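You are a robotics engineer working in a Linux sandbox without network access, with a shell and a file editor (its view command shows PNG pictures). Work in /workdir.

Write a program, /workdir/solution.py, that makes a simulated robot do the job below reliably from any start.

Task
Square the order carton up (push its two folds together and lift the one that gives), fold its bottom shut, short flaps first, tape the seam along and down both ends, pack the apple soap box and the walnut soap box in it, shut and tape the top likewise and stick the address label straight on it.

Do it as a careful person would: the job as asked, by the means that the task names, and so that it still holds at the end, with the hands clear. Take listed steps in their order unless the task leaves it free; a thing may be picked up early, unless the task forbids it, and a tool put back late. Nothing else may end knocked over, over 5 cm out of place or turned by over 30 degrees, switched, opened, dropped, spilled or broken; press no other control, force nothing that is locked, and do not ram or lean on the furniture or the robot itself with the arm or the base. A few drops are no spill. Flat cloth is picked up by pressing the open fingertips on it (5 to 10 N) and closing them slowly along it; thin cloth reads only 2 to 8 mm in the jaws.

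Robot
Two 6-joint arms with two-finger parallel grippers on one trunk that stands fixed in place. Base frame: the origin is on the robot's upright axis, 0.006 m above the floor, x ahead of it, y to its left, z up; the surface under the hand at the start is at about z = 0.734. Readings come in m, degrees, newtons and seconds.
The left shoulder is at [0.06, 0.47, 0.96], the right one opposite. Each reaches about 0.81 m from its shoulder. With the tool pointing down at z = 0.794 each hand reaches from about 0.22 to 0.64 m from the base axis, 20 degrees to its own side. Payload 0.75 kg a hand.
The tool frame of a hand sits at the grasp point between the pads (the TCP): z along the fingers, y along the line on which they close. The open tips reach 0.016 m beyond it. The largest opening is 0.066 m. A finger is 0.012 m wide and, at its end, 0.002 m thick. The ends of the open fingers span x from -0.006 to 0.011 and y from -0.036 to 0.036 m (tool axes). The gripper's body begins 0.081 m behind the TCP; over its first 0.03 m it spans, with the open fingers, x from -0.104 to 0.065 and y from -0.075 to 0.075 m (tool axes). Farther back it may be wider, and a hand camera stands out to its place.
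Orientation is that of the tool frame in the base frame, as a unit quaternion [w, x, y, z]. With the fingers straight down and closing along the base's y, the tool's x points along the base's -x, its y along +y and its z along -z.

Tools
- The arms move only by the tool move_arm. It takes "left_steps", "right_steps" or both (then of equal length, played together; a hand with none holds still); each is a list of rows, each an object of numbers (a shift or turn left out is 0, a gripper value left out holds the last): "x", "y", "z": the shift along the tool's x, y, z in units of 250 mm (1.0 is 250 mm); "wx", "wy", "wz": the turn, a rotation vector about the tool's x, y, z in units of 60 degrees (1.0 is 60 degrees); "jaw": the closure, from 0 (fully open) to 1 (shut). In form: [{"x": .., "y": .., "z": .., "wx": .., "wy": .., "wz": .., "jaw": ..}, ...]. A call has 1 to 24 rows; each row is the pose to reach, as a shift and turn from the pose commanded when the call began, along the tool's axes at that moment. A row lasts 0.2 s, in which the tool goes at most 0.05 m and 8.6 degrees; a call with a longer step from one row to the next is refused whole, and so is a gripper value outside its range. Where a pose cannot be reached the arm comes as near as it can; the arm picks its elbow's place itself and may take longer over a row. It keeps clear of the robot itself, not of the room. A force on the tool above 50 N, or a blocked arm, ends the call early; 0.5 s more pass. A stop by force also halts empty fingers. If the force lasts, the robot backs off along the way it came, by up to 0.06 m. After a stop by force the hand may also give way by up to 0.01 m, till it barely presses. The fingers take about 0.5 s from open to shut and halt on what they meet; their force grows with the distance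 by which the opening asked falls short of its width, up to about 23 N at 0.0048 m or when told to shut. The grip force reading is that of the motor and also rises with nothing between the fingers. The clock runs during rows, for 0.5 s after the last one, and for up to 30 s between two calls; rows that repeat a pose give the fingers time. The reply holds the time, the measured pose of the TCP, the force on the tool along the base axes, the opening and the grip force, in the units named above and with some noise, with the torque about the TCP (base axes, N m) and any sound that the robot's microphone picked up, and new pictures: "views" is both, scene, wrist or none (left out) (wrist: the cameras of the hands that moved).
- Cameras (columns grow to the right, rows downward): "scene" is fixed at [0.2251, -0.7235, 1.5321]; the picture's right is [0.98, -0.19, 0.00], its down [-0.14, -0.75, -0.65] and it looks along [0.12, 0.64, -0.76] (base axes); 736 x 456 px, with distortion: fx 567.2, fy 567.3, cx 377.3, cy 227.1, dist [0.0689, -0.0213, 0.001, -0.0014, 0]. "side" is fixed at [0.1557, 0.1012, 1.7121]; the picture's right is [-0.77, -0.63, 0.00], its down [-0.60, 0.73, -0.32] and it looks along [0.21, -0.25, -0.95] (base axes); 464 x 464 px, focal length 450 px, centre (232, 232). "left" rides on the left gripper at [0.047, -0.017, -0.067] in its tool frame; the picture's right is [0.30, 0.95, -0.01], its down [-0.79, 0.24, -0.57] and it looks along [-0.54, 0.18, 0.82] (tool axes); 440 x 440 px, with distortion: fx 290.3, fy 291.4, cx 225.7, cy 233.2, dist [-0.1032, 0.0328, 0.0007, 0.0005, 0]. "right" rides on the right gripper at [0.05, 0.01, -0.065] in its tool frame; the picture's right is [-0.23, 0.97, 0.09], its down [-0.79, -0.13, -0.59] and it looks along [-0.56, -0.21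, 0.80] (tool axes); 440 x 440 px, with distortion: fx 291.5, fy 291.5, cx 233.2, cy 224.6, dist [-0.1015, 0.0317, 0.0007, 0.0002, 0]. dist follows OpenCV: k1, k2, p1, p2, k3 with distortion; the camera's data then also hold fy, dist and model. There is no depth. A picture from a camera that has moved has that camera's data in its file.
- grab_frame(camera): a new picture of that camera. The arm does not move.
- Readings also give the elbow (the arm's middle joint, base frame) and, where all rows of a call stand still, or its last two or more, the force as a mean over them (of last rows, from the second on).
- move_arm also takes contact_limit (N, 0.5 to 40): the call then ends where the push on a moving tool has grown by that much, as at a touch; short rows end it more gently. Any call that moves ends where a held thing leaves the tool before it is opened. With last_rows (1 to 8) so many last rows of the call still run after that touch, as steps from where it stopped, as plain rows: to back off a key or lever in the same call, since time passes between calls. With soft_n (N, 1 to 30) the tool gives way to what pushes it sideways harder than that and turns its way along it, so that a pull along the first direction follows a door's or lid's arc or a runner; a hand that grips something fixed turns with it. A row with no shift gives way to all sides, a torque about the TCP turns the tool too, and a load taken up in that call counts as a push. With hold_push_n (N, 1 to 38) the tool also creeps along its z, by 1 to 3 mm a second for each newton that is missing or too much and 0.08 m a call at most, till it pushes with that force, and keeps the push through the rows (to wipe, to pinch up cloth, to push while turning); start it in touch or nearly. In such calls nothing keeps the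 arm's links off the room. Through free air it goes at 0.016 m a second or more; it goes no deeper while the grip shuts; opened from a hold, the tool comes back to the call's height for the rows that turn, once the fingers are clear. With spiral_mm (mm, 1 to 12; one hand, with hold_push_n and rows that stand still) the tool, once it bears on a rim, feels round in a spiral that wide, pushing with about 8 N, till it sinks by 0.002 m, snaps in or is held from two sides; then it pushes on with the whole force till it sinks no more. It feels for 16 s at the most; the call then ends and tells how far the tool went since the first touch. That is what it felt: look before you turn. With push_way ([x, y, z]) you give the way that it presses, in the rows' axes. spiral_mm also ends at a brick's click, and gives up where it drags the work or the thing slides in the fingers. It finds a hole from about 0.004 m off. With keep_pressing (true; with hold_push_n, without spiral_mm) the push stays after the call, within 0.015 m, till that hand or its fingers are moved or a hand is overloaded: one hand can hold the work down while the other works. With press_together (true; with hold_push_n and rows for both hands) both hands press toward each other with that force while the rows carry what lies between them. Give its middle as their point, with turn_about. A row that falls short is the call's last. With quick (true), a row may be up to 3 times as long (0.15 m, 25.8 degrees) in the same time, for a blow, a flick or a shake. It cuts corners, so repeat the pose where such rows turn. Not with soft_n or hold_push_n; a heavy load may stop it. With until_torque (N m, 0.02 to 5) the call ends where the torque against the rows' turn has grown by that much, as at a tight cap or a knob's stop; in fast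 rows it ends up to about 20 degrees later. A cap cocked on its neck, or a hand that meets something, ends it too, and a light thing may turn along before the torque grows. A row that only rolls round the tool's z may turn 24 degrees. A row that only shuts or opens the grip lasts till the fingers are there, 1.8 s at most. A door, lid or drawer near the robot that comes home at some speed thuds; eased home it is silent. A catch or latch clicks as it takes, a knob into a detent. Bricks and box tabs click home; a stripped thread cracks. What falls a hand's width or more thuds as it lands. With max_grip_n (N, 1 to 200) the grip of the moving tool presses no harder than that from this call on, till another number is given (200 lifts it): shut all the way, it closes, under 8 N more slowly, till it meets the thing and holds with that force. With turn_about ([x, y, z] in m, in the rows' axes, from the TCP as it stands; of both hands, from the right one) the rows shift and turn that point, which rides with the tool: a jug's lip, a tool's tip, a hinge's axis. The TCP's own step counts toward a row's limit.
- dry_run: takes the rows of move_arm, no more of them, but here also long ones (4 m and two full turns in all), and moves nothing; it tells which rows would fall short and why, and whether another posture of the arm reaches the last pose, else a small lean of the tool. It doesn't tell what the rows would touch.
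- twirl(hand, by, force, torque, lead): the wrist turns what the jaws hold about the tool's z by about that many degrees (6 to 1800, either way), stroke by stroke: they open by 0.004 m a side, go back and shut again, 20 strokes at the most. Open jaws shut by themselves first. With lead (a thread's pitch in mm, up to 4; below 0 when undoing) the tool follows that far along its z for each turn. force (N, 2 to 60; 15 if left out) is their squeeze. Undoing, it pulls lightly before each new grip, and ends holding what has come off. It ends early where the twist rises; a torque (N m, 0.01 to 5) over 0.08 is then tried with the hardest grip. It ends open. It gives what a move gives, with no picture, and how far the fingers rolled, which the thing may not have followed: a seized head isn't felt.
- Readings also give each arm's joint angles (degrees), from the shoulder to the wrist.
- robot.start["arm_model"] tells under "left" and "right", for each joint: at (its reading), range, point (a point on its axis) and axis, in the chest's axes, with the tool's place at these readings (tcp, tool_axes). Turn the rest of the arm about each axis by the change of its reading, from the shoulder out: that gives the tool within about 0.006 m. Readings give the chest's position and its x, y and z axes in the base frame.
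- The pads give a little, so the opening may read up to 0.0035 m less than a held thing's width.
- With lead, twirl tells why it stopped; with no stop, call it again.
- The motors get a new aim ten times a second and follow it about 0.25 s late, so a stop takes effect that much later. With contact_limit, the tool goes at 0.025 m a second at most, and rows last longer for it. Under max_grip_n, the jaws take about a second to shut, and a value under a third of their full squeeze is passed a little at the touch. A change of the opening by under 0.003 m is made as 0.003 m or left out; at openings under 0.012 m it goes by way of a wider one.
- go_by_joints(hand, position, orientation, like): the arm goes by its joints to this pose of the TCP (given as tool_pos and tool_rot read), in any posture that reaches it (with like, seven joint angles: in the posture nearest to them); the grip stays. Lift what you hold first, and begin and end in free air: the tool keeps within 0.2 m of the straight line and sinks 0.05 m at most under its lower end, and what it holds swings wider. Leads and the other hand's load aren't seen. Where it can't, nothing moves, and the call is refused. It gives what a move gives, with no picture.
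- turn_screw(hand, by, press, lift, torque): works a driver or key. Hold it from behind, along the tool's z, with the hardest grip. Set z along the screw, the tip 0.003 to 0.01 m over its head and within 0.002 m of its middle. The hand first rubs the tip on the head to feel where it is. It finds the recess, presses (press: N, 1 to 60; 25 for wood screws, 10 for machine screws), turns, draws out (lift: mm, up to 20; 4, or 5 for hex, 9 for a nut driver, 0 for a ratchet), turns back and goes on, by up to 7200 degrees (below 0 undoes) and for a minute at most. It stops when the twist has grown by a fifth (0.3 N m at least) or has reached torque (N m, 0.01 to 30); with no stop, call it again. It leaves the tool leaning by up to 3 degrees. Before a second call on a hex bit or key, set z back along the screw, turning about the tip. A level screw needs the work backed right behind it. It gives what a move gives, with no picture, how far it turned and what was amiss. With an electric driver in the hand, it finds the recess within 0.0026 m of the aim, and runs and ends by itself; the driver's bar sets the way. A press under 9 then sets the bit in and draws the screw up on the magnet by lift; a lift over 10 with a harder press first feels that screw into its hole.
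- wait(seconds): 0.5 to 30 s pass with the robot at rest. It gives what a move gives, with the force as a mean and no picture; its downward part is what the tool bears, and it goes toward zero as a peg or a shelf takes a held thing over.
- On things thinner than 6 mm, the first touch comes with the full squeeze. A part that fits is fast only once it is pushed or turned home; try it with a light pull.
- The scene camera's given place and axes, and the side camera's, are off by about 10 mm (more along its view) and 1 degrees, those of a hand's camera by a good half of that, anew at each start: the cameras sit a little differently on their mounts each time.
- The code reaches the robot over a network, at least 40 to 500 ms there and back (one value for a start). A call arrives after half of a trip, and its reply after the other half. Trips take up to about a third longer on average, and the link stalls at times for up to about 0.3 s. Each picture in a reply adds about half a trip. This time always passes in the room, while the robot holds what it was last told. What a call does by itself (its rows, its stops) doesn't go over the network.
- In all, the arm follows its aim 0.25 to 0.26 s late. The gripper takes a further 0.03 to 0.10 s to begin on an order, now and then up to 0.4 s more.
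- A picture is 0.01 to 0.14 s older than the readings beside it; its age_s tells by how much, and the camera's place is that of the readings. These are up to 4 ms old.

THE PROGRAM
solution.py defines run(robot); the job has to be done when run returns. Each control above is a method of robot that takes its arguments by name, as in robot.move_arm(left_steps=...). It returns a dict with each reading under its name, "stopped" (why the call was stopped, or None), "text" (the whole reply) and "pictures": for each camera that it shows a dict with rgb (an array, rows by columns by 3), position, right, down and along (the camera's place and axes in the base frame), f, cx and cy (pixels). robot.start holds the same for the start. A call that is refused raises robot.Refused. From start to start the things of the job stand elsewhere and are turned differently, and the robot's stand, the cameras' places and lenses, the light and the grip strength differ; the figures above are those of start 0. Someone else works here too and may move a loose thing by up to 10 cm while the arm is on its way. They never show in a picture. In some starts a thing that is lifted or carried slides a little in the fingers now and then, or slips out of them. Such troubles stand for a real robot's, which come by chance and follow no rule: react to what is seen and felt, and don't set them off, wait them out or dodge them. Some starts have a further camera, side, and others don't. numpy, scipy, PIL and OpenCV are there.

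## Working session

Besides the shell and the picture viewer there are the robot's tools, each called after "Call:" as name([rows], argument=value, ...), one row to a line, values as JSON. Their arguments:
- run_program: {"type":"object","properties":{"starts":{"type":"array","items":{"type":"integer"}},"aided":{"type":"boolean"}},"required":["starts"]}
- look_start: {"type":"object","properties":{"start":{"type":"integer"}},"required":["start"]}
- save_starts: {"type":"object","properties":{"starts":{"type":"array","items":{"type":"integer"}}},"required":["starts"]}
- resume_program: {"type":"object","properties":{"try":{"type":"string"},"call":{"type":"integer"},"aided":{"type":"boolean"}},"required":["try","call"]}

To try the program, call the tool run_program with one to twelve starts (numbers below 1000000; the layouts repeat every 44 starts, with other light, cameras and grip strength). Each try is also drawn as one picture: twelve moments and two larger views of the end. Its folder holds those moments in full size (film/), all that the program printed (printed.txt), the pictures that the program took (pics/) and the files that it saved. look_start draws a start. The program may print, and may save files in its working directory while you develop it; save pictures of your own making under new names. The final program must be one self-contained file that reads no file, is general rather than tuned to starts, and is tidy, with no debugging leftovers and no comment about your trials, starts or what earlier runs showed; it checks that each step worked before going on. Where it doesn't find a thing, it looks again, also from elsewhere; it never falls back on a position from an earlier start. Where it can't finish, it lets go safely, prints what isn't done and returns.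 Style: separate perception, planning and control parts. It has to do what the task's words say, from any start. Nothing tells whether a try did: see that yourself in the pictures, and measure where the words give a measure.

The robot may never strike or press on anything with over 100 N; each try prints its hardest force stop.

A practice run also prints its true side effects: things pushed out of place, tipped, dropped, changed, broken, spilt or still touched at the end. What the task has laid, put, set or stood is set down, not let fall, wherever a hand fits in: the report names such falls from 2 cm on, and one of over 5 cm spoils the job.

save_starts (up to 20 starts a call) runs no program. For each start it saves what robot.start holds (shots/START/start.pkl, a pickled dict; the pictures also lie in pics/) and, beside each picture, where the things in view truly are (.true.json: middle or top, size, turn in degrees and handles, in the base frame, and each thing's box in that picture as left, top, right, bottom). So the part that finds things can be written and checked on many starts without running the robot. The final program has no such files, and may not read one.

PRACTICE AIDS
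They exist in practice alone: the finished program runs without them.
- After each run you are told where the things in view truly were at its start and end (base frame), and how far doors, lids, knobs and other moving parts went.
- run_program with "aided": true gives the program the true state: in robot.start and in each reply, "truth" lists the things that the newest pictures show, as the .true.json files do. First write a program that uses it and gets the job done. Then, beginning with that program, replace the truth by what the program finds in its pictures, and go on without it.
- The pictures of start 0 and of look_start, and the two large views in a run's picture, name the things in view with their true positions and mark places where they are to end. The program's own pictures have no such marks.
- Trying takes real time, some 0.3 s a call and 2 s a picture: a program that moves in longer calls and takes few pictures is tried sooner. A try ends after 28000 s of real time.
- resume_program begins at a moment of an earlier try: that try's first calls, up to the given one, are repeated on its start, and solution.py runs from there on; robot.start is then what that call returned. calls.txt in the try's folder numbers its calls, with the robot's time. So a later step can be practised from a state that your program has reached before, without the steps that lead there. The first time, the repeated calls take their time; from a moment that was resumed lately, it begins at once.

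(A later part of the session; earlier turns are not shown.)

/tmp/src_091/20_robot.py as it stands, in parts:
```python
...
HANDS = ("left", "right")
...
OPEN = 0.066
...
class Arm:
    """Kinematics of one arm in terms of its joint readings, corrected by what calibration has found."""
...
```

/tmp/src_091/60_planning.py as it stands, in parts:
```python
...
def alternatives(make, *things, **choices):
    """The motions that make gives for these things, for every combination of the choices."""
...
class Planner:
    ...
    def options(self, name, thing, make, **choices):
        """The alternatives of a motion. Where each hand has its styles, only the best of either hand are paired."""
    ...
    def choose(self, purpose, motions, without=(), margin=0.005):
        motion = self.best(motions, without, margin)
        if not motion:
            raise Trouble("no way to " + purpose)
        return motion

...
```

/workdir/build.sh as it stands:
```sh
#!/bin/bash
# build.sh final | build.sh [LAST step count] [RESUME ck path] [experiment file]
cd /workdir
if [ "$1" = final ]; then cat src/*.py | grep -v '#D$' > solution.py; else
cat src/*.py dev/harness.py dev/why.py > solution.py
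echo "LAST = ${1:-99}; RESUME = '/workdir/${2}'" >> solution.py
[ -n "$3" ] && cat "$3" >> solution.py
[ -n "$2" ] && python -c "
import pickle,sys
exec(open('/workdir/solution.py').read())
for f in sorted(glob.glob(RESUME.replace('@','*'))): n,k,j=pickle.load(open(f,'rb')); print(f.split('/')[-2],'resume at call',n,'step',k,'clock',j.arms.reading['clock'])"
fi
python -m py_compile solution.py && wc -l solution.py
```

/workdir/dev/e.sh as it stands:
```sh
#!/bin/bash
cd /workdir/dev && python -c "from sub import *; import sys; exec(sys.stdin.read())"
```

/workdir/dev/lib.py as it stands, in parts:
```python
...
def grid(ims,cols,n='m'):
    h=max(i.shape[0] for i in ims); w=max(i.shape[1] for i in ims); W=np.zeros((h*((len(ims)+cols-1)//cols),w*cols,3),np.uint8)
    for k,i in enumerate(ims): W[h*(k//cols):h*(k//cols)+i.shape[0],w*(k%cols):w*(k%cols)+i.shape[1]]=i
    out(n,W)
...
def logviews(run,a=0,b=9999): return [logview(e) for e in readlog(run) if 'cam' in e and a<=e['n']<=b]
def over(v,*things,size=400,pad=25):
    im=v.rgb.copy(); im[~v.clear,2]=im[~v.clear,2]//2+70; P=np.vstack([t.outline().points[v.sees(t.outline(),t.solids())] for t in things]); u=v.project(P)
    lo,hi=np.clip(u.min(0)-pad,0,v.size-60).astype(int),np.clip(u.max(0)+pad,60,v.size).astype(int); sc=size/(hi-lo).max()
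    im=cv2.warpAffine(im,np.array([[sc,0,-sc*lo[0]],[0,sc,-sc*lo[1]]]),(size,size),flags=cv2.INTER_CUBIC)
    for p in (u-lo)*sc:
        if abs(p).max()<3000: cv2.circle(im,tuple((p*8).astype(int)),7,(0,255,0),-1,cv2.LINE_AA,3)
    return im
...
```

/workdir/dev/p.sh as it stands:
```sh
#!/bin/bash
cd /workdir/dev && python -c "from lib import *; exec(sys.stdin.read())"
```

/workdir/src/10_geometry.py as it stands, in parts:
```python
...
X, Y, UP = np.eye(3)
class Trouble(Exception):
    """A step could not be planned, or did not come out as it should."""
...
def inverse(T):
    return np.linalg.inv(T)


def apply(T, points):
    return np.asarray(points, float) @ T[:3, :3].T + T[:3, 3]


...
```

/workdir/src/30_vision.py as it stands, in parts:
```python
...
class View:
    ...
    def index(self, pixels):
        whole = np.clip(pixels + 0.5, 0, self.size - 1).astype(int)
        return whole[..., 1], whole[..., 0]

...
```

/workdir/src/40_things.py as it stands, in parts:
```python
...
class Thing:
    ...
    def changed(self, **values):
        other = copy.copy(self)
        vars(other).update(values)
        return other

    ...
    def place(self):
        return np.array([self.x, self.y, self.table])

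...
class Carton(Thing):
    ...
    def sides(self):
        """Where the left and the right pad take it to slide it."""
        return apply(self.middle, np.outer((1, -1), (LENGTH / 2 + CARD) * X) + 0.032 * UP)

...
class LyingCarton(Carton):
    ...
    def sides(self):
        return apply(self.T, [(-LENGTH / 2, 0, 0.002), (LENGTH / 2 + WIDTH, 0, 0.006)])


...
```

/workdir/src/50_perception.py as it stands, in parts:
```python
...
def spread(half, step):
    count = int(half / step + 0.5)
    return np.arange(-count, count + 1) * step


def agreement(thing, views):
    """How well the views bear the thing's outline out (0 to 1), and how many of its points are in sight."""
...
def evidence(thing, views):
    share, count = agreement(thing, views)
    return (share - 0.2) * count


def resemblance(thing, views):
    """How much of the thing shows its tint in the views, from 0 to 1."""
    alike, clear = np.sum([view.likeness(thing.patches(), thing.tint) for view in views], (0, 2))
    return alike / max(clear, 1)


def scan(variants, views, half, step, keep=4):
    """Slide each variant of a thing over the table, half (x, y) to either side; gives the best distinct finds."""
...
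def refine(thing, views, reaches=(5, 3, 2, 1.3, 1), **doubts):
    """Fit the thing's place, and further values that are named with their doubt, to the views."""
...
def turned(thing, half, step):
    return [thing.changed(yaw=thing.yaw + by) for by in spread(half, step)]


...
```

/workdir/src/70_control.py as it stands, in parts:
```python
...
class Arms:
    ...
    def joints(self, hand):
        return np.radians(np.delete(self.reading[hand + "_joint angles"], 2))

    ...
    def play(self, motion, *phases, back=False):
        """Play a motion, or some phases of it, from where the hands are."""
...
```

```bash
cd /workdir && sed -n 1,135p src/66_skills2.py; grep -n "class LyingCarton" -A32 src/40_things.py
```

```text
def wall_for(hand, carton, walls):
    """Of two opposite walls, the one on this hand's side."""
    return max(walls, key=lambda wall: carton.walls()[wall, 1, 1] * Arm(hand).sign)


def handling(carton, styles, goal, turn, height, higher=0.0):
    """The open fingertips squeeze the end walls, lift the carton to a height, turn it over about the line between them
    and set it down at the goal.

    A hand's style is the slant of the line through its two fingertips, and its tilt about that line at the start and
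    at the end; tilted by more than some 15 degrees, fingertips don't grip. Phases: squeeze; lift; turn; set down; off.
    """
    slack = 0.0
    if isinstance(carton, LyingCarton):  # the squeeze brings leaning walls upright
        slack, carton = 0.8 * WIDTH * abs(cos(carton.corner)), carton.changed(corner=90)
    middle, place, axis, solids, grips = carton.middle[:3, 3], goal.middle[:3, 3], seam_of(carton)[1], carton.solids(), []
    wanted = (0.1 + goal.table - np.array([middle[2], place[2]])).clip(0, (0.018, 0.012))
    for hand, (slant, *tilts) in styles.items():  # off the middle of the wall, where the hand would be too near the table
        raised = (wanted + (0, higher * (1 - 0.5 * abs(sin(slant))))) @ [UP, UP @ rotation(axis, turn)]
        wall = shifted(carton.walls()[wall_for(hand, carton, SHORT)], raised)
        grips.append((wall @ pose(-0.004 * Y, spin(1, np.radians(slant)) @ axes(Y, X)), tilts))
    swivel = azimuth(seam_of(goal)[1]) - azimuth(axis)

    def key(part, above=0.0, clear=0.0, high=0.0):
        turned_over = about(middle, UP, part * swivel) @ about(middle, axis, part * turn)
        lift = carton.table + max(above - solids.at(turned_over).corners()[..., 2].min(), high - middle[2])
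        moved, T = shifted(turned_over, part * (place - middle) * [1, 1, 0] + lift * UP), []
        for grip, tilts in grips:
            tilt = np.interp(part, (0, 1), tilts)
            T.append(moved @ backed(backed(grip, clear + 0.007 * abs(sin(tilt))) @ pose(R=spin(1, np.radians(tilt))), TIP))
        return dict(T=T, force=[(moved @ grip)[:3, 2] * (0 if clear else 12) for grip, _ in grips], work=solids.at(moved))

    cost = goal.cost + height + 10 * higher + sum(0.05 + 0.3 * abs(sin(slant)) for slant, _, _ in styles.values())
    motion = Motion(styles, gap=0.056, **key(0, clear=0.025 + slack), cost=cost)
    motion.to(**key(0, clear=0.003), step=0.01).to(**key(0), rows=6).to(rows=2).then().to(**key(0, 0.025), step=0.005).then()
    for part in np.linspace(0, 1, abs(turn) // 20 + 3):
        motion.to(**key(part, 0.025, high=height), step=0.01, turn=4)
    motion.then().to(**key(1, 0.025), step=0.01).to(**key(1, 0.001), step=0.004).then()
    return motion.to(**key(1, clear=0.002), rows=6).to(**key(1, clear=0.025), step=0.012)


LIFTING = dict(make=handling, styles=list(product((0, 40, 140, 180, 220, 320), (-9, 9), (-9, 9))), height=(0.15, 0.21))
STANDING_UP = dict(LIFTING, turn=[90], higher=(0, 0.028))


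def shoving(thing, hand, spot, way, gap, lean, roll, swing=0, room=0.03):
    """Two fingertips push a thing from a spot at its side, as far as way goes. Phases: down; push; off."""
    out = -unit(way)
    touch = tool_at(apply(thing.T, spot), rotation(UP, swing) @ axes(leaning(out, lean), roll * np.cross(UP, out)))
    motion = Motion(hand, shifted(touch, 0.03 * UP + room * out), gap, thing.solids(), cost=0.005 * abs(swing)).by(-0.03 * UP).then()
    return motion.to(touch, step=0.008).by(way, step=0.008, carry=True).then().by(room * out, step=0.01).by(0.04 * UP)


def pushing(soap, goal, **how):
    """Shut fingertips shove a soap box along one of its own axes."""
    way = goal.place - soap.place
    return shoving(soap, spot=0.018 * UP - unit(way) @ soap.T[:3, :3] * (np.array(soap.size) / 2 + 0.006), way=way, gap=0, room=0.007, **how)


SHOVING = dict(make=shoving, lean=(35, 45, 55), roll=(1, -1))
PUSHING = dict(make=pushing, hand=HANDS, lean=(15, 35, 55), roll=(1, -1), swing=(0, 45, -45, 90, -90, 135, -135))


def folding(carton, styles, flaps, hard=1.0):
    """A hand lays its outer pad on a flap and folds it in. The other one does the same with the opposite flap, or else
    backs that wall up with its shut fingers.

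    The short flaps are pressed far into the carton, so that they spring back to level. A hand's style is its roll, and
    its lean outward and along the crease. Phases: down; begin to fold; fold; ease off.
    """
    short, gap = flaps[0] in SHORT, 0.034
    backing, steadying = (0.012, 0.08) if carton.flaps[flaps[0] - 2] < 10 else (-0.018, 0.35)  # the lower it is backed, the sooner it tips

    def key(angle, part=1.0, clear=0.0, above=0.0):
        T, forces, gaps = [], [], []
        bend = max(angle, min(*carton.flaps[list(flaps)], 85))
        lever = np.interp(bend, (100, 140), (0.05, 0.037)) if short else 0.056
        for hand, (roll, lean, sideways) in styles.items():
            wall = wall_for(hand, carton, SHORT if short else LONG)
            crease, inward, _, hinge = carton.hinges()[wall, :3].T
            onto, along = cos(bend) * inward - sin(bend) * UP, sin(bend) * inward + cos(bend) * UP
            force = part * (0.2 if short else 0.39) / lever * (hard * onto - steadying * cos(bend) * along * (len(flaps) == 1))
            if wall in flaps:
                spot, lean = hinge + lever * along - (0.003 + clear) * onto, np.interp(bend, (100, 140), (lean, 2))
            else:
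                spot, force = hinge + backing * UP - (0.006 + clear) * inward, max(force @ inward, 0) * inward
            R = rotation(np.cross(UP, crease) * np.sign(crease @ Y) * -Arm(hand).sign, sideways) @ axes(leaning(-inward, lean), roll * inward)
            gaps.append(gap * (wall in flaps))
            T.append(tool_at(spot + above * UP, R, -roll * gaps[-1] / 2))
            forces.append(force)
        return dict(T=T, force=forces, gap=gaps, work=carton.folded(flaps, bend).solids())

    motion = Motion(styles, **key(0, 0, 0.012, 0.05), cost=sum(0.01 * (lean + abs(sideways)) for _, lean, sideways in styles.values()))
    motion.to(**key(0, 0, 0.012), step=0.012).then().to(**key(0, 0), rows=3).to(**key(10), rows=5).to(**key(25), rows=3).then()
    for angle in range(30, 101 if short else 91, 10):
        motion.to(**key(angle), rows=2)
    if short:
        gap = 0.016
        for angle in (110, 125, 140, 152):
            motion.to(**key(angle), rows=3)
    motion.then()
    for angle, part in ((135, 0.6), (115, 0.3), (90, 0)) if short else ((70, 0.4), (52, 0)):
        motion.to(**key(angle, part), rows=3)
    return motion.to(**key(angle, 0, 0.008)).by(0.055 * UP)


FOLDING = {SHORT: dict(make=folding, flaps=[SHORT], styles=list(product((1, -1), (20, 28), (0, -8, 8)))),
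           **{(flap,): dict(make=folding, flaps=[(flap,)], styles=list(product((1, -1), (15, 30, 40), (0, 15, 30, 40)))) for flap in range(4)}}


def seam_of(carton):
    """The middle of the shut carton's top, and the way along its seam to the left."""
    return carton.middle[:3, 3] + (HEIGHT + CARD) / 2 * UP, carton.T[:3, 0] * np.sign(carton.T[1, 0])


def holding(carton, along, aside, lean, swing, roll):
    """The left fingertips press the carton's top down: astride the seam, or aside from it. Phases: on; off."""
    top, ahead = seam_of(carton)
    out = rotation(UP, -swing) @ ahead
    touch = tool_at(top + along * ahead + aside * np.cross(ahead, UP) + 0.007 * UP, axes(leaning(out, lean), roll * np.cross(out, UP)))
    motion = Motion("left", shifted(touch, (0.03 if aside else 0.075) * UP), 0.034 if aside else OPEN, carton.folded().solids(), cost=0.005 * lean)
    for angle in () if aside else (48, 60, 75):
        motion.to(shifted(touch, 0.058 * cos(angle) * UP), 2 * (WIDTH / 2 - 0.058 * sin(angle)), -10 * UP * (angle > 50), step=0.008, rows=3)
    motion.to(touch, 0.034, step=0.008).to(force=-17 * UP, rows=4).then()
    return motion.to(force=0, rows=3).by(0.04 * UP, step=0.012)


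HOLDING_ASTRIDE = dict(make=holding, along=[0.065], aside=[0], lean=(25, 37), swing=[0], roll=(1, -1))
HOLDING_ASIDE = dict(make=holding, along=(0, 0.03, 0.06), aside=[0.06], lean=(30, 40), swing=(70, 90, 110), roll=(1, -1))


def taking(thing, hand, grip, height, turn=0, cost=0.0):
    """The jaws may stand turned a little against the thing, which then gives way. Phases: down to it; up."""
108:class LyingCarton(Carton):
109-    """The carton lying on wall 0, flat or opened up. x and y tell where that wall's middle is, and yaw points to the
110-    fold that lifts. Its "upper" flaps are the bottom's."""
111-
112-    corner = 2.0
113-
114-    @property
115-    def middle(self):
116-        return self.T @ pose(CARD * UP, spin(0, np.pi / 2)) @ pose(WIDTH / 2 * heading(self.corner))
117-
118-    def sides(self):
119-        return apply(self.T, [(-LENGTH / 2, 0, 0.002), (LENGTH / 2 + WIDTH, 0, 0.006)])
120-
121-
122-class Unexplored(Thing):
123-    """The space that things may fill, as long as they have not been found."""
124-
125-    local_solids = Boxes.spanning((0.2, 1, -1, 1, 0, 0.09), (0.6, 1, -0.7, 0.4, 0, 0.29))
126-
127-
128-class Soap(Thing):
129-    """A soap box; size is its extent along its own x and y and upward."""
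130-
131-    tints = {"apple": ((-0.07, 0.35), (-1.0, -0.3), (3.9, 9)), "walnut": ((-0.42, -0.14), (0.17, 0.6), (3.5, 9))}
132-    size = (0.08, 0.054, 0.03)
133-    hold, drag = (0, 0, 0.015), 0.0  # where the fingertips take it to put it aside, and what pull that needs
134-    breadth, gap, squeeze, weight = 0.054, OPEN, 12, 1.0  # between the fingers, shut and open; in newtons
135-
136-    def solids(self):
137-        return Boxes((self.T @ pose(self.size[2] / 2 * UP))[None], np.array([self.size]) / 2)
138-
139-    def outline(self):
140-        box = self.solids()
```

```bash
cd /workdir && dev/e.sh <<'EOF'
sub(85,'''                self.arms.play(motion, 1, back=True)
''','''                if wider > 0:
                    self.arms.play(motion, 1, back=True)
''')
sub(20,"(-0.05, 0.125, 0.405, 0.535, 0.83, 0.96), (-0.05, 0.125, -0.535, -0.405, 0.83, 0.96))","(-0.05, 0.14, 0.405, 0.535, 0.83, 0.95), (-0.05, 0.14, -0.535, -0.405, 0.83, 0.95))")
sub(70,'''softness of their joints."""

''','''softness of their joints."""

    stuck = ()  # hands and the postures in which their motions have failed

''')
sub(70,'''        if trouble:
            for hand in hands:
''','''        if trouble:
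            for hand in hands:
                self.stuck += ((hand, self.joints(hand)),) * ("left the tool" not in trouble)
''')
sub(60,'''                    costs[flipped] = 0.05 * max(15 - room, 0) + max(jump - 0.5, 0) + 0.15 * travel
''','''                    failures = sum(np.linalg.norm((q - at) * JOINT_COST, axis=1).min() < 0.3 for arm, at in self.arms.stuck if arm == hand)
                    costs[flipped] = 0.05 * max(15 - room, 0) + max(jump - 0.5, 0) + 0.15 * travel + failures
''')
sub(68,'''        if motion:
            return [motion]
    raise Trouble("no place to square the carton up")
''','''        if motion:
            return [motion]
    hand = "right" if carton.y < -0.15 else "left"
    spot = apply(inverse(carton.T), carton.sides()[HANDS.index(hand)]) * (1.04, 0, 0) + 0.004 * UP
    shoves = alternatives(thing=[carton], hand=[hand], spot=[spot], way=[0.07 * Arm(hand).sign * Y], gap=[OPEN], **SHOVING)
    return [planner.choose("get the carton to where it can be squared up", shoves, ("carton", *HANDS))]
''')
sub(68,"""it is just a slide toward such a place.""","""it is just a slide or a shove toward such a place.""")
EOF
mkdir -p runs/x_start89 runs/x_start108; cp runs/100_start89/ck_2r1.pkl runs/x_start89/ck.pkl; cp runs/100_start108/ck_1r1.pkl runs/x_start108/ck.pkl; ./build.sh 3 runs/x_start@/ck.pkl
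```

```text
x_start108 resume at call 143 step 1 clock 245.9
x_start89 resume at call 154 step 2 clock 326.2
2862 solution.py
```

Call:
resume_program(try="100_start89", call=154, aided=true)

```text
start 89: the program ran to its end; ended at 369 s after 19 calls; force stops 0; side effects: none; picture: runs/102_start89/film.png
truly, at the start (base frame, m): order carton middle [0.388, -0.271, 0.732], turned -81.0 degrees; apple soap box middle [0.37, -0.017, 0.745], turned 113.0 degrees; order carton inside top [0.344, -0.278, 0.809], turned -81.0 degrees; walnut soap box middle [0.532, 0.147, 0.745], turned -14.0 degrees; address label middle [0.585, -0.018, 0.805], turned -75.0 degrees; order carton left wall middle [0.383, -0.237, 0.739], turned to 2.0 degrees (shut 90.0, open 0.0); order carton left top flap middle [0.467, -0.224, 0.739], turned to 0.0 degrees (shut 90.0, open 0.0); order carton front top flap middle [0.476, -0.258, 0.732], turned to 0.0 degrees (shut 90.0, open 0.0); order carton back wall middle [0.411, -0.419, 0.741], turned to 178.0 degrees (shut 90.0, open 0.0); order carton left bottom flap middle [0.299, -0.249, 0.739], turned to 0.0 degrees (shut 90.0, open 0.0); order carton front bottom flap middle [0.301, -0.285, 0.732], turned to 0.0 degrees (shut 90.0, open 0.0); order carton back top flap middle [0.499, -0.406, 0.741], turned to 0.0 degrees (shut 90.0, open 0.0); order carton back bottom flap middle [0.323, -0.433, 0.741], turned to 0.0 degrees (shut 90.0, open 0.0); order carton right wall middle [0.416, -0.454, 0.735], turned to 2.0 degrees (shut 90.0, open 0.0); order carton right top flap middle [0.5, -0.442, 0.735], turned to -0.0 degrees (shut 90.0, open 0.0); order carton right bottom flap middle [0.332, -0.467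, 0.735], turned to -0.0 degrees (shut 90.0, open 0.0)
truly, at the end (base frame, m): order carton middle [0.353, -0.351, 0.732], turned -69.0 degrees; apple soap box middle [0.363, 0.309, 0.745], turned 113.0 degrees; order carton inside top [0.311, -0.367, 0.809], turned -69.0 degrees; walnut soap box middle [0.565, 0.231, 0.745], turned 31.0 degrees; address label middle [0.585, -0.018, 0.805], turned -75.0 degrees; order carton back bottom flap middle [0.324, -0.523, 0.741], turned to 0.0 degrees (shut 90.0, open 0.0); order carton front bottom flap middle [0.27, -0.383, 0.732], turned to 0.0 degrees (shut 90.0, open 0.0); order carton back wall middle [0.407, -0.491, 0.741], turned to 178.0 degrees (shut 90.0, open 0.0); order carton right wall middle [0.419, -0.524, 0.735], turned to 2.0 degrees (shut 90.0, open 0.0); order carton left bottom flap middle [0.261, -0.349, 0.739], turned to 0.0 degrees (shut 90.0, open 0.0); order carton left wall middle [0.34, -0.319, 0.739], turned to 2.0 degrees (shut 90.0, open 0.0); order carton back top flap middle [0.489, -0.459, 0.741], turned to 0.0 degrees (shut 90.0, open 0.0); order carton right top flap middle [0.498, -0.494, 0.735], turned to -0.0 degrees (shut 90.0, open 0.0); order carton front top flap middle [0.436, -0.319, 0.732], turned to 0.0 degrees (shut 90.0, open 0.0); order carton left top flap middle [0.419, -0.288, 0.739], turned to 0.0 degrees (shut 90.0, open 0.0)
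truly, parts that move: order carton left wall turns from 90 (shut) to 0 (open) degrees: 2 at the start, 2 to 2 on the way, 2 at the end; order carton left top flap turns from 90 (shut) to 0 (open) degrees: 0 at the start, 0 to 0 on the way, 0 at the end; order carton front top flap turns from 90 (shut) to 0 (open) degrees: 0 at the start, 0 to 0 on the way, 0 at the end; order carton back wall turns from 90 (shut) to 0 (open) degrees: 178 at the start, 178 to 178 on the way, 178 at the end; order carton left bottom flap turns from 90 (shut) to 0 (open) degrees: 0 at the start, 0 to 0 on the way, 0 at the end; order carton front bottom flap turns from 90 (shut) to 0 (open) degrees: 0 at the start, 0 to 0 on the way, 0 at the end; order carton back top flap turns from 90 (shut) to 0 (open) degrees: 0 at the start, 0 to 0 on the way, 0 at the end; order carton back bottom flap turns from 90 (shut) to 0 (open) degrees: 0 at the start, 0 to 0 on the way, 0 at the end
FAILED in step 2 TypeError("options() got multiple values for argument 'thing'")
clock 369 calls 173 cpu 15 MB 191
```

```bash
cd /workdir && dev/e.sh <<'EOF'
sub(68,'''alternatives(thing=[carton], hand=[hand], spot=[spot], way=[0.07''','''planner.options("carton", carton, hand=[hand], spot=[spot], way=[0.07''')
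EOF
cat src/90_run.py; ./build.sh 3 runs/x_start@/ck.pkl
```

```text
def run(robot):
    job = Job(robot)

    def succeeds(*actions):
        try:
            for action in actions:
                action()
        except Exception as trouble:  # whatever has gone wrong, the hands must end up clear
            D(traceback.format_exc())  #D
            print("Trouble:", trouble)
            return False
        return True

    for k, (_, step) in enumerate(job.steps()):
        if not succeeds(step) and not any(succeeds(job.recover, step) for _ in range(5)):
            succeeds(job.let_go) or succeeds(job.withdraw)
            print("Not done:", "; ".join(words for words, _ in job.steps()[k:]))
            return
    print("The carton is packed, taped and labelled.")
x_start108 resume at call 143 step 1 clock 245.9
x_start89 resume at call 154 step 2 clock 326.2
2862 solution.py
```

Call:
resume_program(try="100_start89", call=154, aided=true)

```text
start 89: the program ran to its end; ended at 492 s after 88 calls; force stops 0; side effects: none; picture: runs/103_start89/film.png
truly, at the start (base frame, m): order carton middle [0.388, -0.271, 0.732], turned -81.0 degrees; apple soap box middle [0.37, -0.017, 0.745], turned 113.0 degrees; order carton inside top [0.344, -0.278, 0.809], turned -81.0 degrees; walnut soap box middle [0.532, 0.147, 0.745], turned -14.0 degrees; address label middle [0.585, -0.018, 0.805], turned -75.0 degrees; order carton left wall middle [0.383, -0.237, 0.739], turned to 2.0 degrees (shut 90.0, open 0.0); order carton left top flap middle [0.467, -0.224, 0.739], turned to 0.0 degrees (shut 90.0, open 0.0); order carton front top flap middle [0.476, -0.258, 0.732], turned to 0.0 degrees (shut 90.0, open 0.0); order carton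 back wall middle [0.411, -0.419, 0.741], turned to 178.0 degrees (shut 90.0, open 0.0); order carton left bottom flap middle [0.299, -0.249, 0.739], turned to 0.0 degrees (shut 90.0, open 0.0); order carton front bottom flap middle [0.301, -0.285, 0.732], turned to 0.0 degrees (shut 90.0, open 0.0); order carton back top flap middle [0.499, -0.406, 0.741], turned to 0.0 degrees (shut 90.0, open 0.0); order carton back bottom flap middle [0.323, -0.433, 0.741], turned to 0.0 degrees (shut 90.0, open 0.0); order carton right wall middle [0.416, -0.454, 0.735], turned to 2.0 degrees (shut 90.0, open 0.0); order carton right top flap middle [0.5, -0.442, 0.735], turned to -0.0 degrees (shut 90.0, open 0.0); order carton right bottom flap middle [0.332, -0.467, 0.735], turned to -0.0 degrees (shut 90.0, open 0.0)
truly, at the end (base frame, m): order carton middle [0.384, -0.205, 0.732], turned -76.0 degrees; apple soap box middle [0.363, 0.309, 0.745], turned 113.0 degrees; walnut soap box middle [0.565, 0.231, 0.745], turned 31.0 degrees; address label middle [0.585, -0.018, 0.805], turned -75.0 degrees; order carton back wall middle [0.387, -0.216, 0.885], turned to 94.3 degrees (shut 90.0, open 0.0); order carton back bottom flap middle [0.301, -0.237, 0.885], turned to 0.0 degrees (shut 90.0, open 0.0); order carton back top flap middle [0.473, -0.195, 0.885], turned to 0.0 degrees (shut 90.0, open 0.0); order carton right wall middle [0.412, -0.319, 0.809], turned to 85.7 degrees (shut 90.0, open 0.0); order carton left wall middle [0.359, -0.102, 0.809], turned to 85.7 degrees (shut 90.0, open 0.0); order carton right bottom flap middle [0.33, -0.339, 0.808], turned to 0.3 degrees (shut 90.0, open 0.0); order carton right top flap middle [0.495, -0.299, 0.808], turned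 to 0.0 degrees (shut 90.0, open 0.0); order carton left bottom flap middle [0.277, -0.122, 0.809], turned to 0.0 degrees (shut 90.0, open 0.0); order carton left top flap middle [0.441, -0.081, 0.809], turned to -0.5 degrees (shut 90.0, open 0.0); order carton front bottom flap middle [0.298, -0.226, 0.732], turned to 0.3 degrees (shut 90.0, open 0.0); order carton front top flap middle [0.471, -0.184, 0.732], turned to 0.1 degrees (shut 90.0, open 0.0); label feeder middle [0.61, -0.011, 0.768], turned -75.0 degrees
truly, parts that move: order carton left wall turns from 90 (shut) to 0 (open) degrees: 2 at the start, 2 to 135 on the way, 85.7 at the end; order carton left top flap turns from 90 (shut) to 0 (open) degrees: 0 at the start, -0.5 to 0 on the way, -0.5 at the end; order carton front top flap turns from 90 (shut) to 0 (open) degrees: 0 at the start, 0 to 0.1 on the way, 0.1 at the end; order carton back wall turns from 90 (shut) to 0 (open) degrees: 178 at the start, 45 to 178 on the way, 94.3 at the end; order carton left bottom flap turns from 90 (shut) to 0 (open) degrees: 0 at the start, 0 to 0 on the way, 0 at the end; order carton front bottom flap turns from 90 (shut) to 0 (open) degrees: 0 at the start, 0 to 0.3 on the way, 0.3 at the end; order carton back top flap turns from 90 (shut) to 0 (open) degrees: 0 at the start, 0 to 0 on the way, 0 at the end; order carton back bottom flap turns from 90 (shut) to 0 (open) degrees: 0 at the start, 0 to 0 on the way, 0 at the end
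clock 491 calls 242 cpu 32 MB 265
```

```bash
cd /workdir/dev && sed -n 1,200p mock.py | head -90; G="TROUBLE|FAIL" timeout 570 python mock.py 0 3 2>&1 | tail -20 | cut -c1-200
```

```text
from mockbot import *
from multiprocessing import Pool
import traceback,lib
LL=pickle.load(open('/workdir/dev/layouts.pkl','rb'))
class MJob(Job):
    def look(s,*h,**k): return []
    def view(s,c,*a,**k): return Job.view(s,c,*a,**k) if a else None
    def track(s,name,*h,**e): s.things[name]=s.things[name].changed(**e); return s.things[name]
    def survey(s):
        for n in SEARCHES: s.things[n]=SEARCHES[n][0].changed(**dict(zip(('x','y','yaw','table'),LL[s.s][n])))
        s.planner.table_edge=pose((min(t.solids().corners()[...,0].min() for t in s.things.values())-.01,0,0)); s.park(*HANDS)
exec(open('/workdir/dev/mock_more.py').read())
def one(a):
    s,first,last=a; L=[]; t0=time.time(); lib.D=lambda *x:L.append(' '.join(str(list(y.values()) if isinstance(y,dict) else np.round(y,2) if isinstance(y,(float,list,np.ndarray)) else y) for y in x))
    if first:
        try: j=pickle.load(open(f'/tmp/mock_{s}_{first}.pkl','rb'))
        except FileNotFoundError: return f'{s} no state'
    else: j=MJob(Bot(s)); j.s=s
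    j.carried=getattr(j,"carried",{})
    try:
        for k,(w,step) in list(enumerate(j.steps()))[first:last]:
            import os
            if os.path.exists(f'/tmp/mock_{s}_{k+1}.pkl'): os.remove(f'/tmp/mock_{s}_{k+1}.pkl')
            step(); pickle.dump(j,open(f'/tmp/mock_{s}_{k+1}.pkl','wb'))
    except Trouble as e: L.append('TROUBLE %d '%k+str(e)); pickle.dump(j,open(f'/tmp/fail_{s}.pkl','wb'))
    except Exception: L.append(traceback.format_exc())
    if os.environ.get('G'): L=[l for l in L if re.search(os.environ['G']+'|TROUBLE|Trace',l)]
    return f'{s:2d} {j.robot.d["clock"]:.0f}s cpu{time.time()-t0:.0f} '+' | '.join(L).replace("'","").replace('np.float64','')
if __name__=='__main__':
    import os; first,last=map(int,sys.argv[1:3])
    for r in Pool(2).imap(one,[(s,first,last) for s in (list(map(int,sys.argv[3:])) or range(40))]): print(r)
20 141s cpu14 
21 98s cpu8 
22 91s cpu7 
23 107s cpu7 
24 104s cpu8 
25 101s cpu8 
26 138s cpu13 
27 106s cpu7 
28 89s cpu7 
29 128s cpu13 
30 43s cpu17 TROUBLE 1 no way to move the carton
31 118s cpu7 
32 127s cpu12 
33 88s cpu7 
34 103s cpu7 
35 124s cpu15 
36 130s cpu15 
37 105s cpu8 
38 85s cpu7 
39 105s cpu7 
```

```bash
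cd /workdir && grep -n "TROUBLE" -B14 runs/100_start105/dbg.txt | cut -c1-250 | head -40; grep -c TROUBLE runs/100_start*/dbg.txt
```

```text
36-132 262s   >>  lw=135 ('order ca', [0.425, -0.217, 0.739], -93.0, 0)
37-137 267s   see carton {'x': 0.416, 'y': -0.222, 'yaw': -93.1, 'table': 0.738, 'corner': 83.5, 'flap0': -0.8, 'flap1': -1.2, 'flap2': 1.3, 'flap3': 0.8} agr [(0.65, 115), (0.82, 230), (0.68, 36), (0.67, 51)] res 0.86 err [-7.  0.  1.] -0.1
38-137 267s   >>  lw=83 ('order ca', [0.423, -0.222, 0.739], -93.0, 0)
39-137 267s CK sq0
40-137 267s CK 3
41-137 267s ===== 3 stand it bottom up
42-137 267s turn the carton {'styles': {'left': (140, 9, 9), 'right': (320, 9, -9)}, 'height': 0.15, 'turn': 90, 'higher': 0.028} 1.521
43-144 287s   see carton {'x': 0.418, 'y': -0.209, 'yaw': -93.2, 'table': 0.738, 'corner': 78.2, 'flap0': -1.3, 'flap1': -1.1, 'flap2': 0.2, 'flap3': 0.8} agr [(0.65, 191), (0.74, 223), (0.58, 27), (0.38, 71)] res 0.89 err [-5. 13.  1.] -0.2
44-144 287s turn the carton {'styles': {'left': (140, 9, 9), 'right': (320, 9, -9)}, 'height': 0.15, 'turn': 90, 'higher': 0.028} 0.936
45-150 293s   see carton {'x': 0.417, 'y': -0.224, 'yaw': -93.2, 'table': 0.738, 'corner': 83.3, 'flap0': -1.9, 'flap1': -0.3, 'flap2': 1.5, 'flap3': -1.0} agr [(0.72, 199), (0.74, 230), (0.41, 30), (0.31, 64)] res 0.88 err [-6. -2.  1.] -0.2
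46-150 293s turn the carton {'styles': {'left': (140, 9, 9), 'right': (320, 9, -9)}, 'height': 0.15, 'turn': 90, 'higher': 0.028} 0.998
47-156 298s   see carton {'x': 0.417, 'y': -0.211, 'yaw': -93.1, 'table': 0.738, 'corner': 78.5, 'flap0': -2.1, 'flap1': -0.2, 'flap2': 1.1, 'flap3': -0.3} agr [(0.69, 195), (0.71, 224), (0.71, 28), (0.34, 72)] res 0.90 err [-6. 11.  1.] -0.1
48-156 298s turn the carton {'styles': {'left': (140, 9, 9), 'right': (320, 9, -9)}, 'height': 0.15, 'turn': 90, 'higher': 0.028} 0.932
49-162 304s   see carton {'x': 0.416, 'y': -0.225, 'yaw': -93.1, 'table': 0.738, 'corner': 83.4, 'flap0': -2.2, 'flap1': 0.7, 'flap2': 1.2, 'flap3': -1.3} agr [(0.75, 200), (0.66, 228), (0.53, 28), (0.25, 65)] res 0.88 err [-7. -3.  1.] -0.1
50:162 304s TROUBLE Trouble("the carton doesn't stay where it is") ['stand_up', 'turn_carton', 'reach']
--
146-404 720s   see carton {'x': 0.39, 'y': -0.055, 'yaw': 99.8, 'table': 0.738, 'corner': 87.9, 'flap0': 90.0, 'flap1': 90.0, 'flap2': 90.0, 'flap3': 90.0, 'taped': 1.0} agr [(0.66, 147), (0.83, 83), (0.2, 58), (0.5, 63)] res 0.78 err [-4.  2.  0.] -
147-404 720s slid [ 0.39  -0.055] 100.0 err [0.078 0.211] -0.229
148-404 720s turn the carton {'styles': {'left': (320, -9, 9), 'right': (0, -9, 9)}, 'height': 0.21, 'turn': -180} 1.984
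149-411 739s   see carton {'x': 0.391, 'y': -0.055, 'yaw': 100.2, 'table': 0.738, 'corner': 87.9, 'flap0': 90.0, 'flap1': 90.0, 'flap2': 90.0, 'flap3': 90.0, 'taped': 1.0} agr [(0.6, 194), (0.72, 176), (0.52, 31), (0.33, 36)] res 0.66 err [-3.  1.  0
150-416 748s   spread 0.002
151-417 749s   spread 0.001
152-420 764s   spread -0.0
153-421 769s   spread 0.001
154-426 771s   see carton {'x': 0.37, 'y': -0.02, 'yaw': 107.3, 'table': 0.738, 'below': 90.0, 'corner': 92.4, 'flap0': 0.0, 'flap1': 0.4, 'flap2': 1.5, 'flap3': 1.3} agr [(0.6, 236), (0.7, 258), (0.42, 54), (0.23, 66)] res 0.69 err [-4.  0.  1.] 0.3
155-426 771s CK 7
156-426 771s ===== 7 pack the apple soap box
157-428 779s take the apple {'end': 180} 0.311
158-432 784s   see apple {'x': 0.556, 'y': 0.393, 'yaw': -38.7, 'table': 0.738} agr [(0.74, 78), (0.0, 0), (0.67, 33)] res 0.73 err [-6.  2.  1.] 0.3
159-442 795s ! stopped in row 8 (left hand): the held thing left the tool; the commanded pose is now the measured one 
160:442 798s TROUBLE Trouble('stopped in row 8 (left hand): the held thing left the tool; the commanded pose is now the measured one') ['pack', 'take', 'play', 'follow', 'send']
runs/100_start104/dbg.txt:0
runs/100_start105/dbg.txt:2
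runs/100_start107/dbg.txt:0
runs/100_start108/dbg.txt:5
runs/100_start109/dbg.txt:0
runs/100_start110/dbg.txt:0
runs/100_start89/dbg.txt:5
runs/100_start99/dbg.txt:1
```

```bash
cd /workdir && sed -n 1,150p src/50_perception.py; grep -n "def refine" -A28 src/30_vision.py;  grep -n "def agreement" -A26 src/30_vision.py
```

```text
# ======================================================================================
# Perception: finding things, and calibrating arms and cameras on them
# ======================================================================================

CHANCE = 0.35  # the support that an outline gets from edges that have nothing to do with it


def spread(half, step):
    count = int(half / step + 0.5)
    return np.arange(-count, count + 1) * step


def agreement(thing, views):
    """How well the views bear the thing's outline out (0 to 1), and how many of its points are in sight."""
    outline, solids, support, count = thing.outline(), thing.solids(), 0.0, 0
    for view in views:
        reach = max(2.0, 0.0016 * view.focal[0] / np.linalg.norm(outline.points.mean(0) - view.eye))
        borne, clear = view.support(*view.normals(outline[view.sees(outline, solids)]), reach)
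        support, count = support + borne.sum(), count + clear.sum()
    return support / max(count, 1), count


def evidence(thing, views):
    share, count = agreement(thing, views)
    return (share - 0.2) * count


def resemblance(thing, views):
    """How much of the thing shows its tint in the views, from 0 to 1."""
    alike, clear = np.sum([view.likeness(thing.patches(), thing.tint) for view in views], (0, 2))
    return alike / max(clear, 1)


def scan(variants, views, half, step, keep=4):
    """Slide each variant of a thing over the table, half (x, y) to either side; gives the best distinct finds."""
    everywhere = np.stack(np.meshgrid(spread(half[0], step), spread(half[1], step), [0.0]), -1).reshape(-1, 1, 3)
    finds = []
    for thing in variants:
        outline, solids, patches = thing.outline(), thing.solids(), thing.patches()
        colour = 0
        for view in views:
            alike, clear = view.likeness(patches[::len(patches) // 40 + 1] + everywhere, thing.tint)
            colour = colour + (alike - CHANCE * clear).mean(1)
        likely = np.argsort(-colour)[:400]
        shifts, score = everywhere[likely], 0.6 * colour[likely]
        for view in views:
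            shown = outline[view.sees(outline, solids)]
            shown = shown[::len(shown.points) // 130 + 1]
            points = (shown.points + shifts).astype(np.float32)
            at = view.project(points)
            normals = (view.project(points + 1e-3 * shown.along) - at)[..., ::-1] * [-1, 1]
            support, clear = view.support(at, normals, 1.5 + step * view.focal[0] / np.linalg.norm(view.eye - thing.place))
            score += (support - CHANCE * clear).sum(1) / max(len(shown.points), 1)
        for _ in range(keep):
            shift = shifts[score.argmax(), 0]
            finds.append((score.max(), thing.moved(shift)))
            score[np.linalg.norm(shifts[:, 0] - shift, axis=1) < 1.5 * step] = -9
    best = []
    for _, thing in sorted(finds, key=lambda find: -find[0]):
        if len(best) < keep and all(apart(thing, other) > 1.3 * step for other in best):
            best.append(thing)
    return best


def apart(thing, other):
    """How far two states of a thing are from each other, at the most."""
    return np.linalg.norm(thing.solids().corners() - other.solids().corners(), axis=-1).max()


def refine(thing, views, reaches=(5, 3, 2, 1.3, 1), **doubts):
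    """Fit the thing's place, and further values that are named with their doubt, to the views."""
    doubts = {"x": 0.01, "y": 0.01, "yaw": 5, **doubts}
    cameras = [view.T for view in views]

    def moved(x):
        return thing.changed(**{name: getattr(thing, name) + doubt * step for (name, doubt), step in zip(doubts.items(), x)})

    return moved(settle(lambda x: (moved(x).outline(), moved(x).solids(), cameras), np.zeros(len(doubts)), views, reaches))


def locate(variants, views, half, step, keep=4, **doubts):
    """The best fit, starting from what a scan finds and from the middle variant."""
    return max((refine(thing, views, **doubts) for thing in [variants[len(variants) // 2], *scan(variants, views, half, step, keep)]),
               key=lambda thing: evidence(thing, views) * (0.2 + resemblance(thing, views)))


def turned(thing, half, step):
    return [thing.changed(yaw=thing.yaw + by) for by in spread(half, step)]


def follow(thing, views, wide, flaps_known=False):
    """Find a thing again close to where it is expected (0), in a wide area round that (1), or lying any way in a wider one (2)."""
    half, step, turns = ((0.02, 0.005, (6, 3)), (0.14, 0.009, (42, 6)), (0.3, 0.009, (90 if isinstance(thing, Carton) else 176, 8)))[wide]
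    if isinstance(thing, Soap) and wide:
        turns = 84, 12
    if not isinstance(thing, Carton) or thing.corner < 5 and wide < 2:
        return locate(turned(thing, *turns), views, (half, half), step, 3)
    corners = [thing.corner] if thing.taped or thing.below else np.arange(2, 125, 11.0) if wide else np.maximum(thing.corner + spread(12, 6), 2)
    variants = [variant.changed(corner=corner) for variant in turned(thing, *turns) for corner in corners]
    found = locate(variants, views, (half, half), step, 3, corner=5, **{f"flap{k}": 4 for k in range(4) if not thing.taped})
    if flaps_known or thing.taped or isinstance(thing, LyingCarton) or convincing(found, views) and not wide:
        return found
    return follow(with_flaps_found(found, LONG + SHORT, views), views, 0, True)


def with_flaps_found(carton, flaps, views):
    """The carton with these flaps at the angles that the views show, whatever was expected."""
    for k in flaps:
        carton = max((carton.folded([k], angle) for angle in np.arange(-10.0, 125, 2.5)),
                     key=lambda other: evidence(other, views) - 0.1 * abs(other.flaps - carton.flaps).sum())
    return carton


def convincing(thing, views):
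    """Do the views together bear the thing out well enough, or does a hand's view do so beyond doubt?"""
    def shown(views, least):
        share, count = agreement(thing, views)
        return share > least and count > 35 and resemblance(thing, views) >= thing.tinted

    return shown(views, 0.47) or any(shown([view], 0.75) for view in views if view.name in HANDS)


def lies_in(carton, tint, view):
    """Does a view from above show this tint on the carton's floor, in places that differ in hue from the card?"""
    floor = apply(carton.T, list(product(spread(0.1, 0.004), spread(0.072, 0.004), [0.038])))
    tones, (alike, _) = view.tone[view.index(view.project(floor))], view.likeness(floor, tint)
    off_hue = tones @ unit(np.cross([1, 1, 1], np.median(tones, 0)))
    D("  packed", alike[abs(off_hue) > 0.075].sum())  #D
    return alike[abs(off_hue) > 0.075].sum() > 20


def shows_tape(wall, view):
    """Does the upper middle of an end wall, given by its frame, differ in colour from the bare card to either side?"""
    tones = []
    for places in ((-0.008, 0, 0.008), (-0.05, -0.04, 0.04, 0.05)):
        at = view.index(view.project(apply(wall, list(product(places, [-CARD / 2], (0.02, 0.024, 0.028, 0.032))))))
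        if not view.clear[at].any():
            return False
        tones.append(np.median(view.tone[at][view.clear[at]], 0))
    D("  tape", view.name, tones[0] - tones[1])  #D
    return np.linalg.norm(tones[0] - tones[1]) > 0.13


def table_edge(things, views):
    """The table's near edge, as a frame whose x points onto the table: the line at which the table's colour begins."""
    solids, table = sum((thing.solids() for thing in things), Boxes()).grown(0.006), things[0].table
    xs, ys, best = np.arange(0.12, 0.45, 0.005), np.arange(-0.55, 0.38, 0.015), (-1, None)
    points = np.stack(np.meshgrid(xs, ys, [table]), -1).reshape(-1, 3)
```

```bash
cd /workdir && grep -n "^def settle" -A40 src/30_vision.py; dev/p.sh <<'EOF'
V=logviews('100_start105',141,144)
t=V[0].things['carton']; print(t.x,t.y,t.corner)
kw=dict(corner=5, **{f"flap{k}": 4 for k in range(4)})
variants = [variant.changed(corner=c) for variant in turned(t, 6,3) for c in t.corner+spread(12,6)]
for c in [t,*scan(variants,V,(.02,.02),.005,3)]:
    for R in ((5, 3, 2, 1.3, 1),(2,1.3,1)):
        r=refine(c,V,R,**kw); print(np.round([c.x,c.y,c.corner,evidence(c,V)],3),'->',np.round([r.x,r.y,r.corner,evidence(r,V),resemblance(r,V)],3))
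EOF
```

```text
198:def settle(arrange, x, views, reaches, steady=0.25):
199-    """Fit parameters to the edges in the views, by Gauss-Newton steps with fresh matches and a narrowing search.
200-
201-    x is scaled so that its prior is a unit normal distribution. arrange(x) gives an outline, the boxes that may hide
202-    it and the pose of each view's camera. Each camera may besides be turned a little, by about steady degrees.
203-    """
204-    turns = np.zeros((len(views), 3))
205-
206-    def seen(x):
207-        outline, solids, cameras = arrange(x)
208-        return outline, solids, np.array(cameras) @ pose(R=Rotation.from_rotvec(np.radians(steady) * turns).as_matrix())
209-
210-    for reach in reaches:
211-        outline, solids, cameras = seen(x)
212-        nudged = [seen(x + nudge) for nudge in 1e-4 * np.eye(len(x))]
213-        normal, gradient = np.eye(len(x) + turns.size), np.concatenate([x, turns.ravel()])
214-        for k, view in enumerate(views):
215-            view.T = cameras[k]
216-            shown = np.nonzero(view.sees(outline, solids) & view.clear[view.index(view.project(outline.points))])[0]
217-            if not len(shown):
218-                continue
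219-            at, normals = view.normals(outline[shown])
220-            found, weight = view.match(at, normals, reach)
221-            local = (outline.points[shown] - view.eye) @ view.T[:3, :3]
222-            moved = [(o.points[shown] - T[k, :3, 3]) @ T[k, :3, :3] for o, _, T in nudged]
223-            moved += [local - 1e-4 * np.radians(steady) * np.cross(axis, local) for axis in np.eye(3)]
224-            J = ((view.pixels(np.array(moved)) - at) * normals).sum(2) / 1e-4
225-            miss = ((at - found) * normals).sum(1)
226-            weight = weight / (1 + (miss / (0.8 * reach)) ** 2) ** 2
227-            columns = np.r_[:len(x), len(x) + 3 * k:len(x) + 3 * k + 3]
228-            normal[np.ix_(columns, columns)] += (J * weight) @ J.T
229-            gradient[columns] += J @ (weight * miss)
230-        step = np.linalg.solve(normal, gradient)
231-        x, turns = x - step[:len(x)], turns - step[len(x):].reshape(-1, 3)
232-    for view, camera in zip(views, arrange(x)[2]):
233-        view.T = camera
234-    return x
0.41618264880892686 -0.22192970882273202 83.4519449948157
[  0.416  -0.222  83.452 213.849] -> [  0.415  -0.222  83.071 210.421   0.891]
[  0.416  -0.222  83.452 213.849] -> [  0.416  -0.221  83.142 215.255   0.893]
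[  0.416  -0.222  83.452 213.849] -> [  0.415  -0.222  83.071 210.421   0.891]
[  0.416  -0.222  83.452 213.849] -> [  0.416  -0.221  83.142 215.255   0.893]
[  0.416  -0.207  77.452 199.472] -> [  0.418  -0.209  78.238 229.375   0.894]
[  0.416  -0.207  77.452 199.472] -> [  0.417  -0.207  77.439 227.254   0.894]
[  0.416  -0.222  83.452 137.355] -> [  0.416  -0.221  83.27  214.089   0.894]
[  0.416  -0.222  83.452 137.355] -> [  0.416  -0.221  83.395 193.465   0.892]
```

```bash
cd /workdir && sed -n 1,107p src/40_things.py; dev/p.sh <<'EOF'
V=logviews('100_start105',141,144)
t=V[0].things['carton']
kw=dict(corner=5, **{f"flap{k}": 4 for k in range(4)})
a=refine(t,V,**kw); b=refine(t.changed(y=-.207,corner=77.4),V,**kw)
grid([over(v,x,size=440) for x in (a,b) for v in V[:3]],3)
for x in a,b: print([np.round(agreement(x,[v]),2) for v in V])
EOF
```

```text
# ======================================================================================
# Perception: models of the things
# ======================================================================================

class Thing:
    """A thing on the table: x, y and yaw tell where, table how high the table is."""

    local_outline, local_solids, cost = None, None, 0.0
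    tint, tinted = None, 0.3  # its colour, and how much of it shows that at the least

    def __init__(self, x, y, yaw, table):
        self.x, self.y, self.yaw, self.table = x, y, yaw, table

    def changed(self, **values):
        other = copy.copy(self)
        vars(other).update(values)
        return other

    @property
    def place(self):
        return np.array([self.x, self.y, self.table])

    @property
    def T(self):
        return pose(self.place, spin(2, np.radians(self.yaw)))

    def moved(self, by, turn=0.0):
        return self.changed(x=self.x + by[0], y=self.y + by[1], yaw=self.yaw + turn)

    def outline(self):
        return self.local_outline.at(self.T)

    def solids(self):
        return self.local_solids.at(self.T)

    def patches(self):
        """Points at which the thing shows its tint."""
        solids = self.solids()
        return np.concatenate([Boxes(solids.T, solids.half * part).corners() for part in (0.85, 0.65)]).reshape(-1, 3)


LENGTH, WIDTH, HEIGHT, FLAP, CARD = 0.22, 0.15, 0.101, 0.075, 0.004
SHORT, LONG = (1, 3), (0, 2)
HINGES = np.array([HEIGHT / 2, HEIGHT / 2 - CARD] * 2)
WALLS = np.array([LENGTH, WIDTH] * 2)
PANELS = np.array([(w / 2, CARD / 2, h) for w, h in zip(WALLS, HINGES)] + [(w / 2 - 0.003, CARD / 2, FLAP / 2) for w in WALLS] * 2)


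class Carton(Thing):
    """The carton, standing. Its own x runs along the seam and its z up.

    Walls 0 to 3 face -y, +x, +y and -x. corner is the angle between walls (90 when square), flap0 to flap3 tell how
    far the upper flaps are folded in, and below how far the lower ones are (0, or 90 when shut).
    """

    tint = (-0.36, -0.08), (-0.62, -0.16), (3.9, 9)
    edges = [Outline.box(half, 0.0105) for half in PANELS]
    local_outline = Outline.joined(edges)
    panel_of = np.repeat(np.arange(12), [len(e.points) for e in edges])
    corner, below, flap0, flap1, flap2, flap3, taped = 90.0, 0.0, 0.0, 0.0, 0.0, 0.0, False

    def folded(self, flaps=SHORT + LONG, angle=90.0):
        return self.changed(**{f"flap{k}": angle for k in flaps})

    @property
    def flaps(self):
        return np.array([self.flap0, self.flap1, self.flap2, self.flap3])

    @property
    def middle(self):
        """The frame in the middle of the four walls."""
        return self.T @ pose((HEIGHT / 2 + (CARD / 2 if self.below else FLAP)) * UP)

    def walls(self):
        """Frames in the middle of the walls, with y inward."""
        side, turned = WIDTH / 2 * heading(self.corner), np.radians([0, self.corner, 180, 180 + self.corner])
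        return self.middle @ pose([-side, LENGTH / 2 * X, side, -LENGTH / 2 * X], spin(2, turned)) @ pose(-CARD / 2 * Y)

    def hinges(self):
        """Frames in the middle of the upper flaps' creases, with x along them and y inward."""
        return self.walls() @ pose(np.outer(HINGES, UP))

    def sides(self):
        """Where the left and the right pad take it to slide it."""
        return apply(self.middle, np.outer((1, -1), (LENGTH / 2 + CARD) * X) + 0.032 * UP)

    def solids(self):
        walls = self.walls()
        upper = walls @ pose(np.outer(HINGES, UP), spin(0, -np.radians(self.flaps))) @ pose(FLAP / 2 * UP)
        lower = walls @ pose(np.outer(-HINGES, UP), spin(0, np.radians(self.below))) @ pose(-FLAP / 2 * UP)
        return Boxes(np.concatenate([walls, upper, lower]), PANELS)

    def outline(self):
        """The panels' edges; where one panel runs on flat into the next, the edge faces nowhere."""
        T, local = self.solids().T[self.panel_of], self.local_outline
        R = np.swapaxes(T[:, :3, :3], 1, 2)
        rim, wall, level = local.faces.sum(1), self.panel_of % 4, self.panel_of // 4
        bend = np.where((level == 1) & (rim[:, 2] == 1) & self.taped, 0, 90.0)
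        bend = np.where(rim[:, 2] == np.choose(level, [1, -1, 9]), abs(self.flaps[wall]), bend)
        bend = np.where(rim[:, 2] == np.choose(level, [-1, 9, 1]), self.below, bend)
        bend = np.where((level == 0) & (rim[:, 0] == (-1) ** wall), self.corner, bend)
        return Outline((local.points[:, None] @ R)[:, 0] + T[:, :3, 3], (local.along[:, None] @ R)[:, 0],
                       local.faces @ R * (bend > 20)[:, None, None])


[array([  0.56, 193.  ]), array([  0.75, 229.  ]), array([ 0.26, 26.  ]), array([ 0.39, 67.  ])]
[array([  0.65, 191.  ]), array([  0.74, 223.  ]), array([ 0.58, 27.  ]), array([ 0.37, 71.  ])]
```

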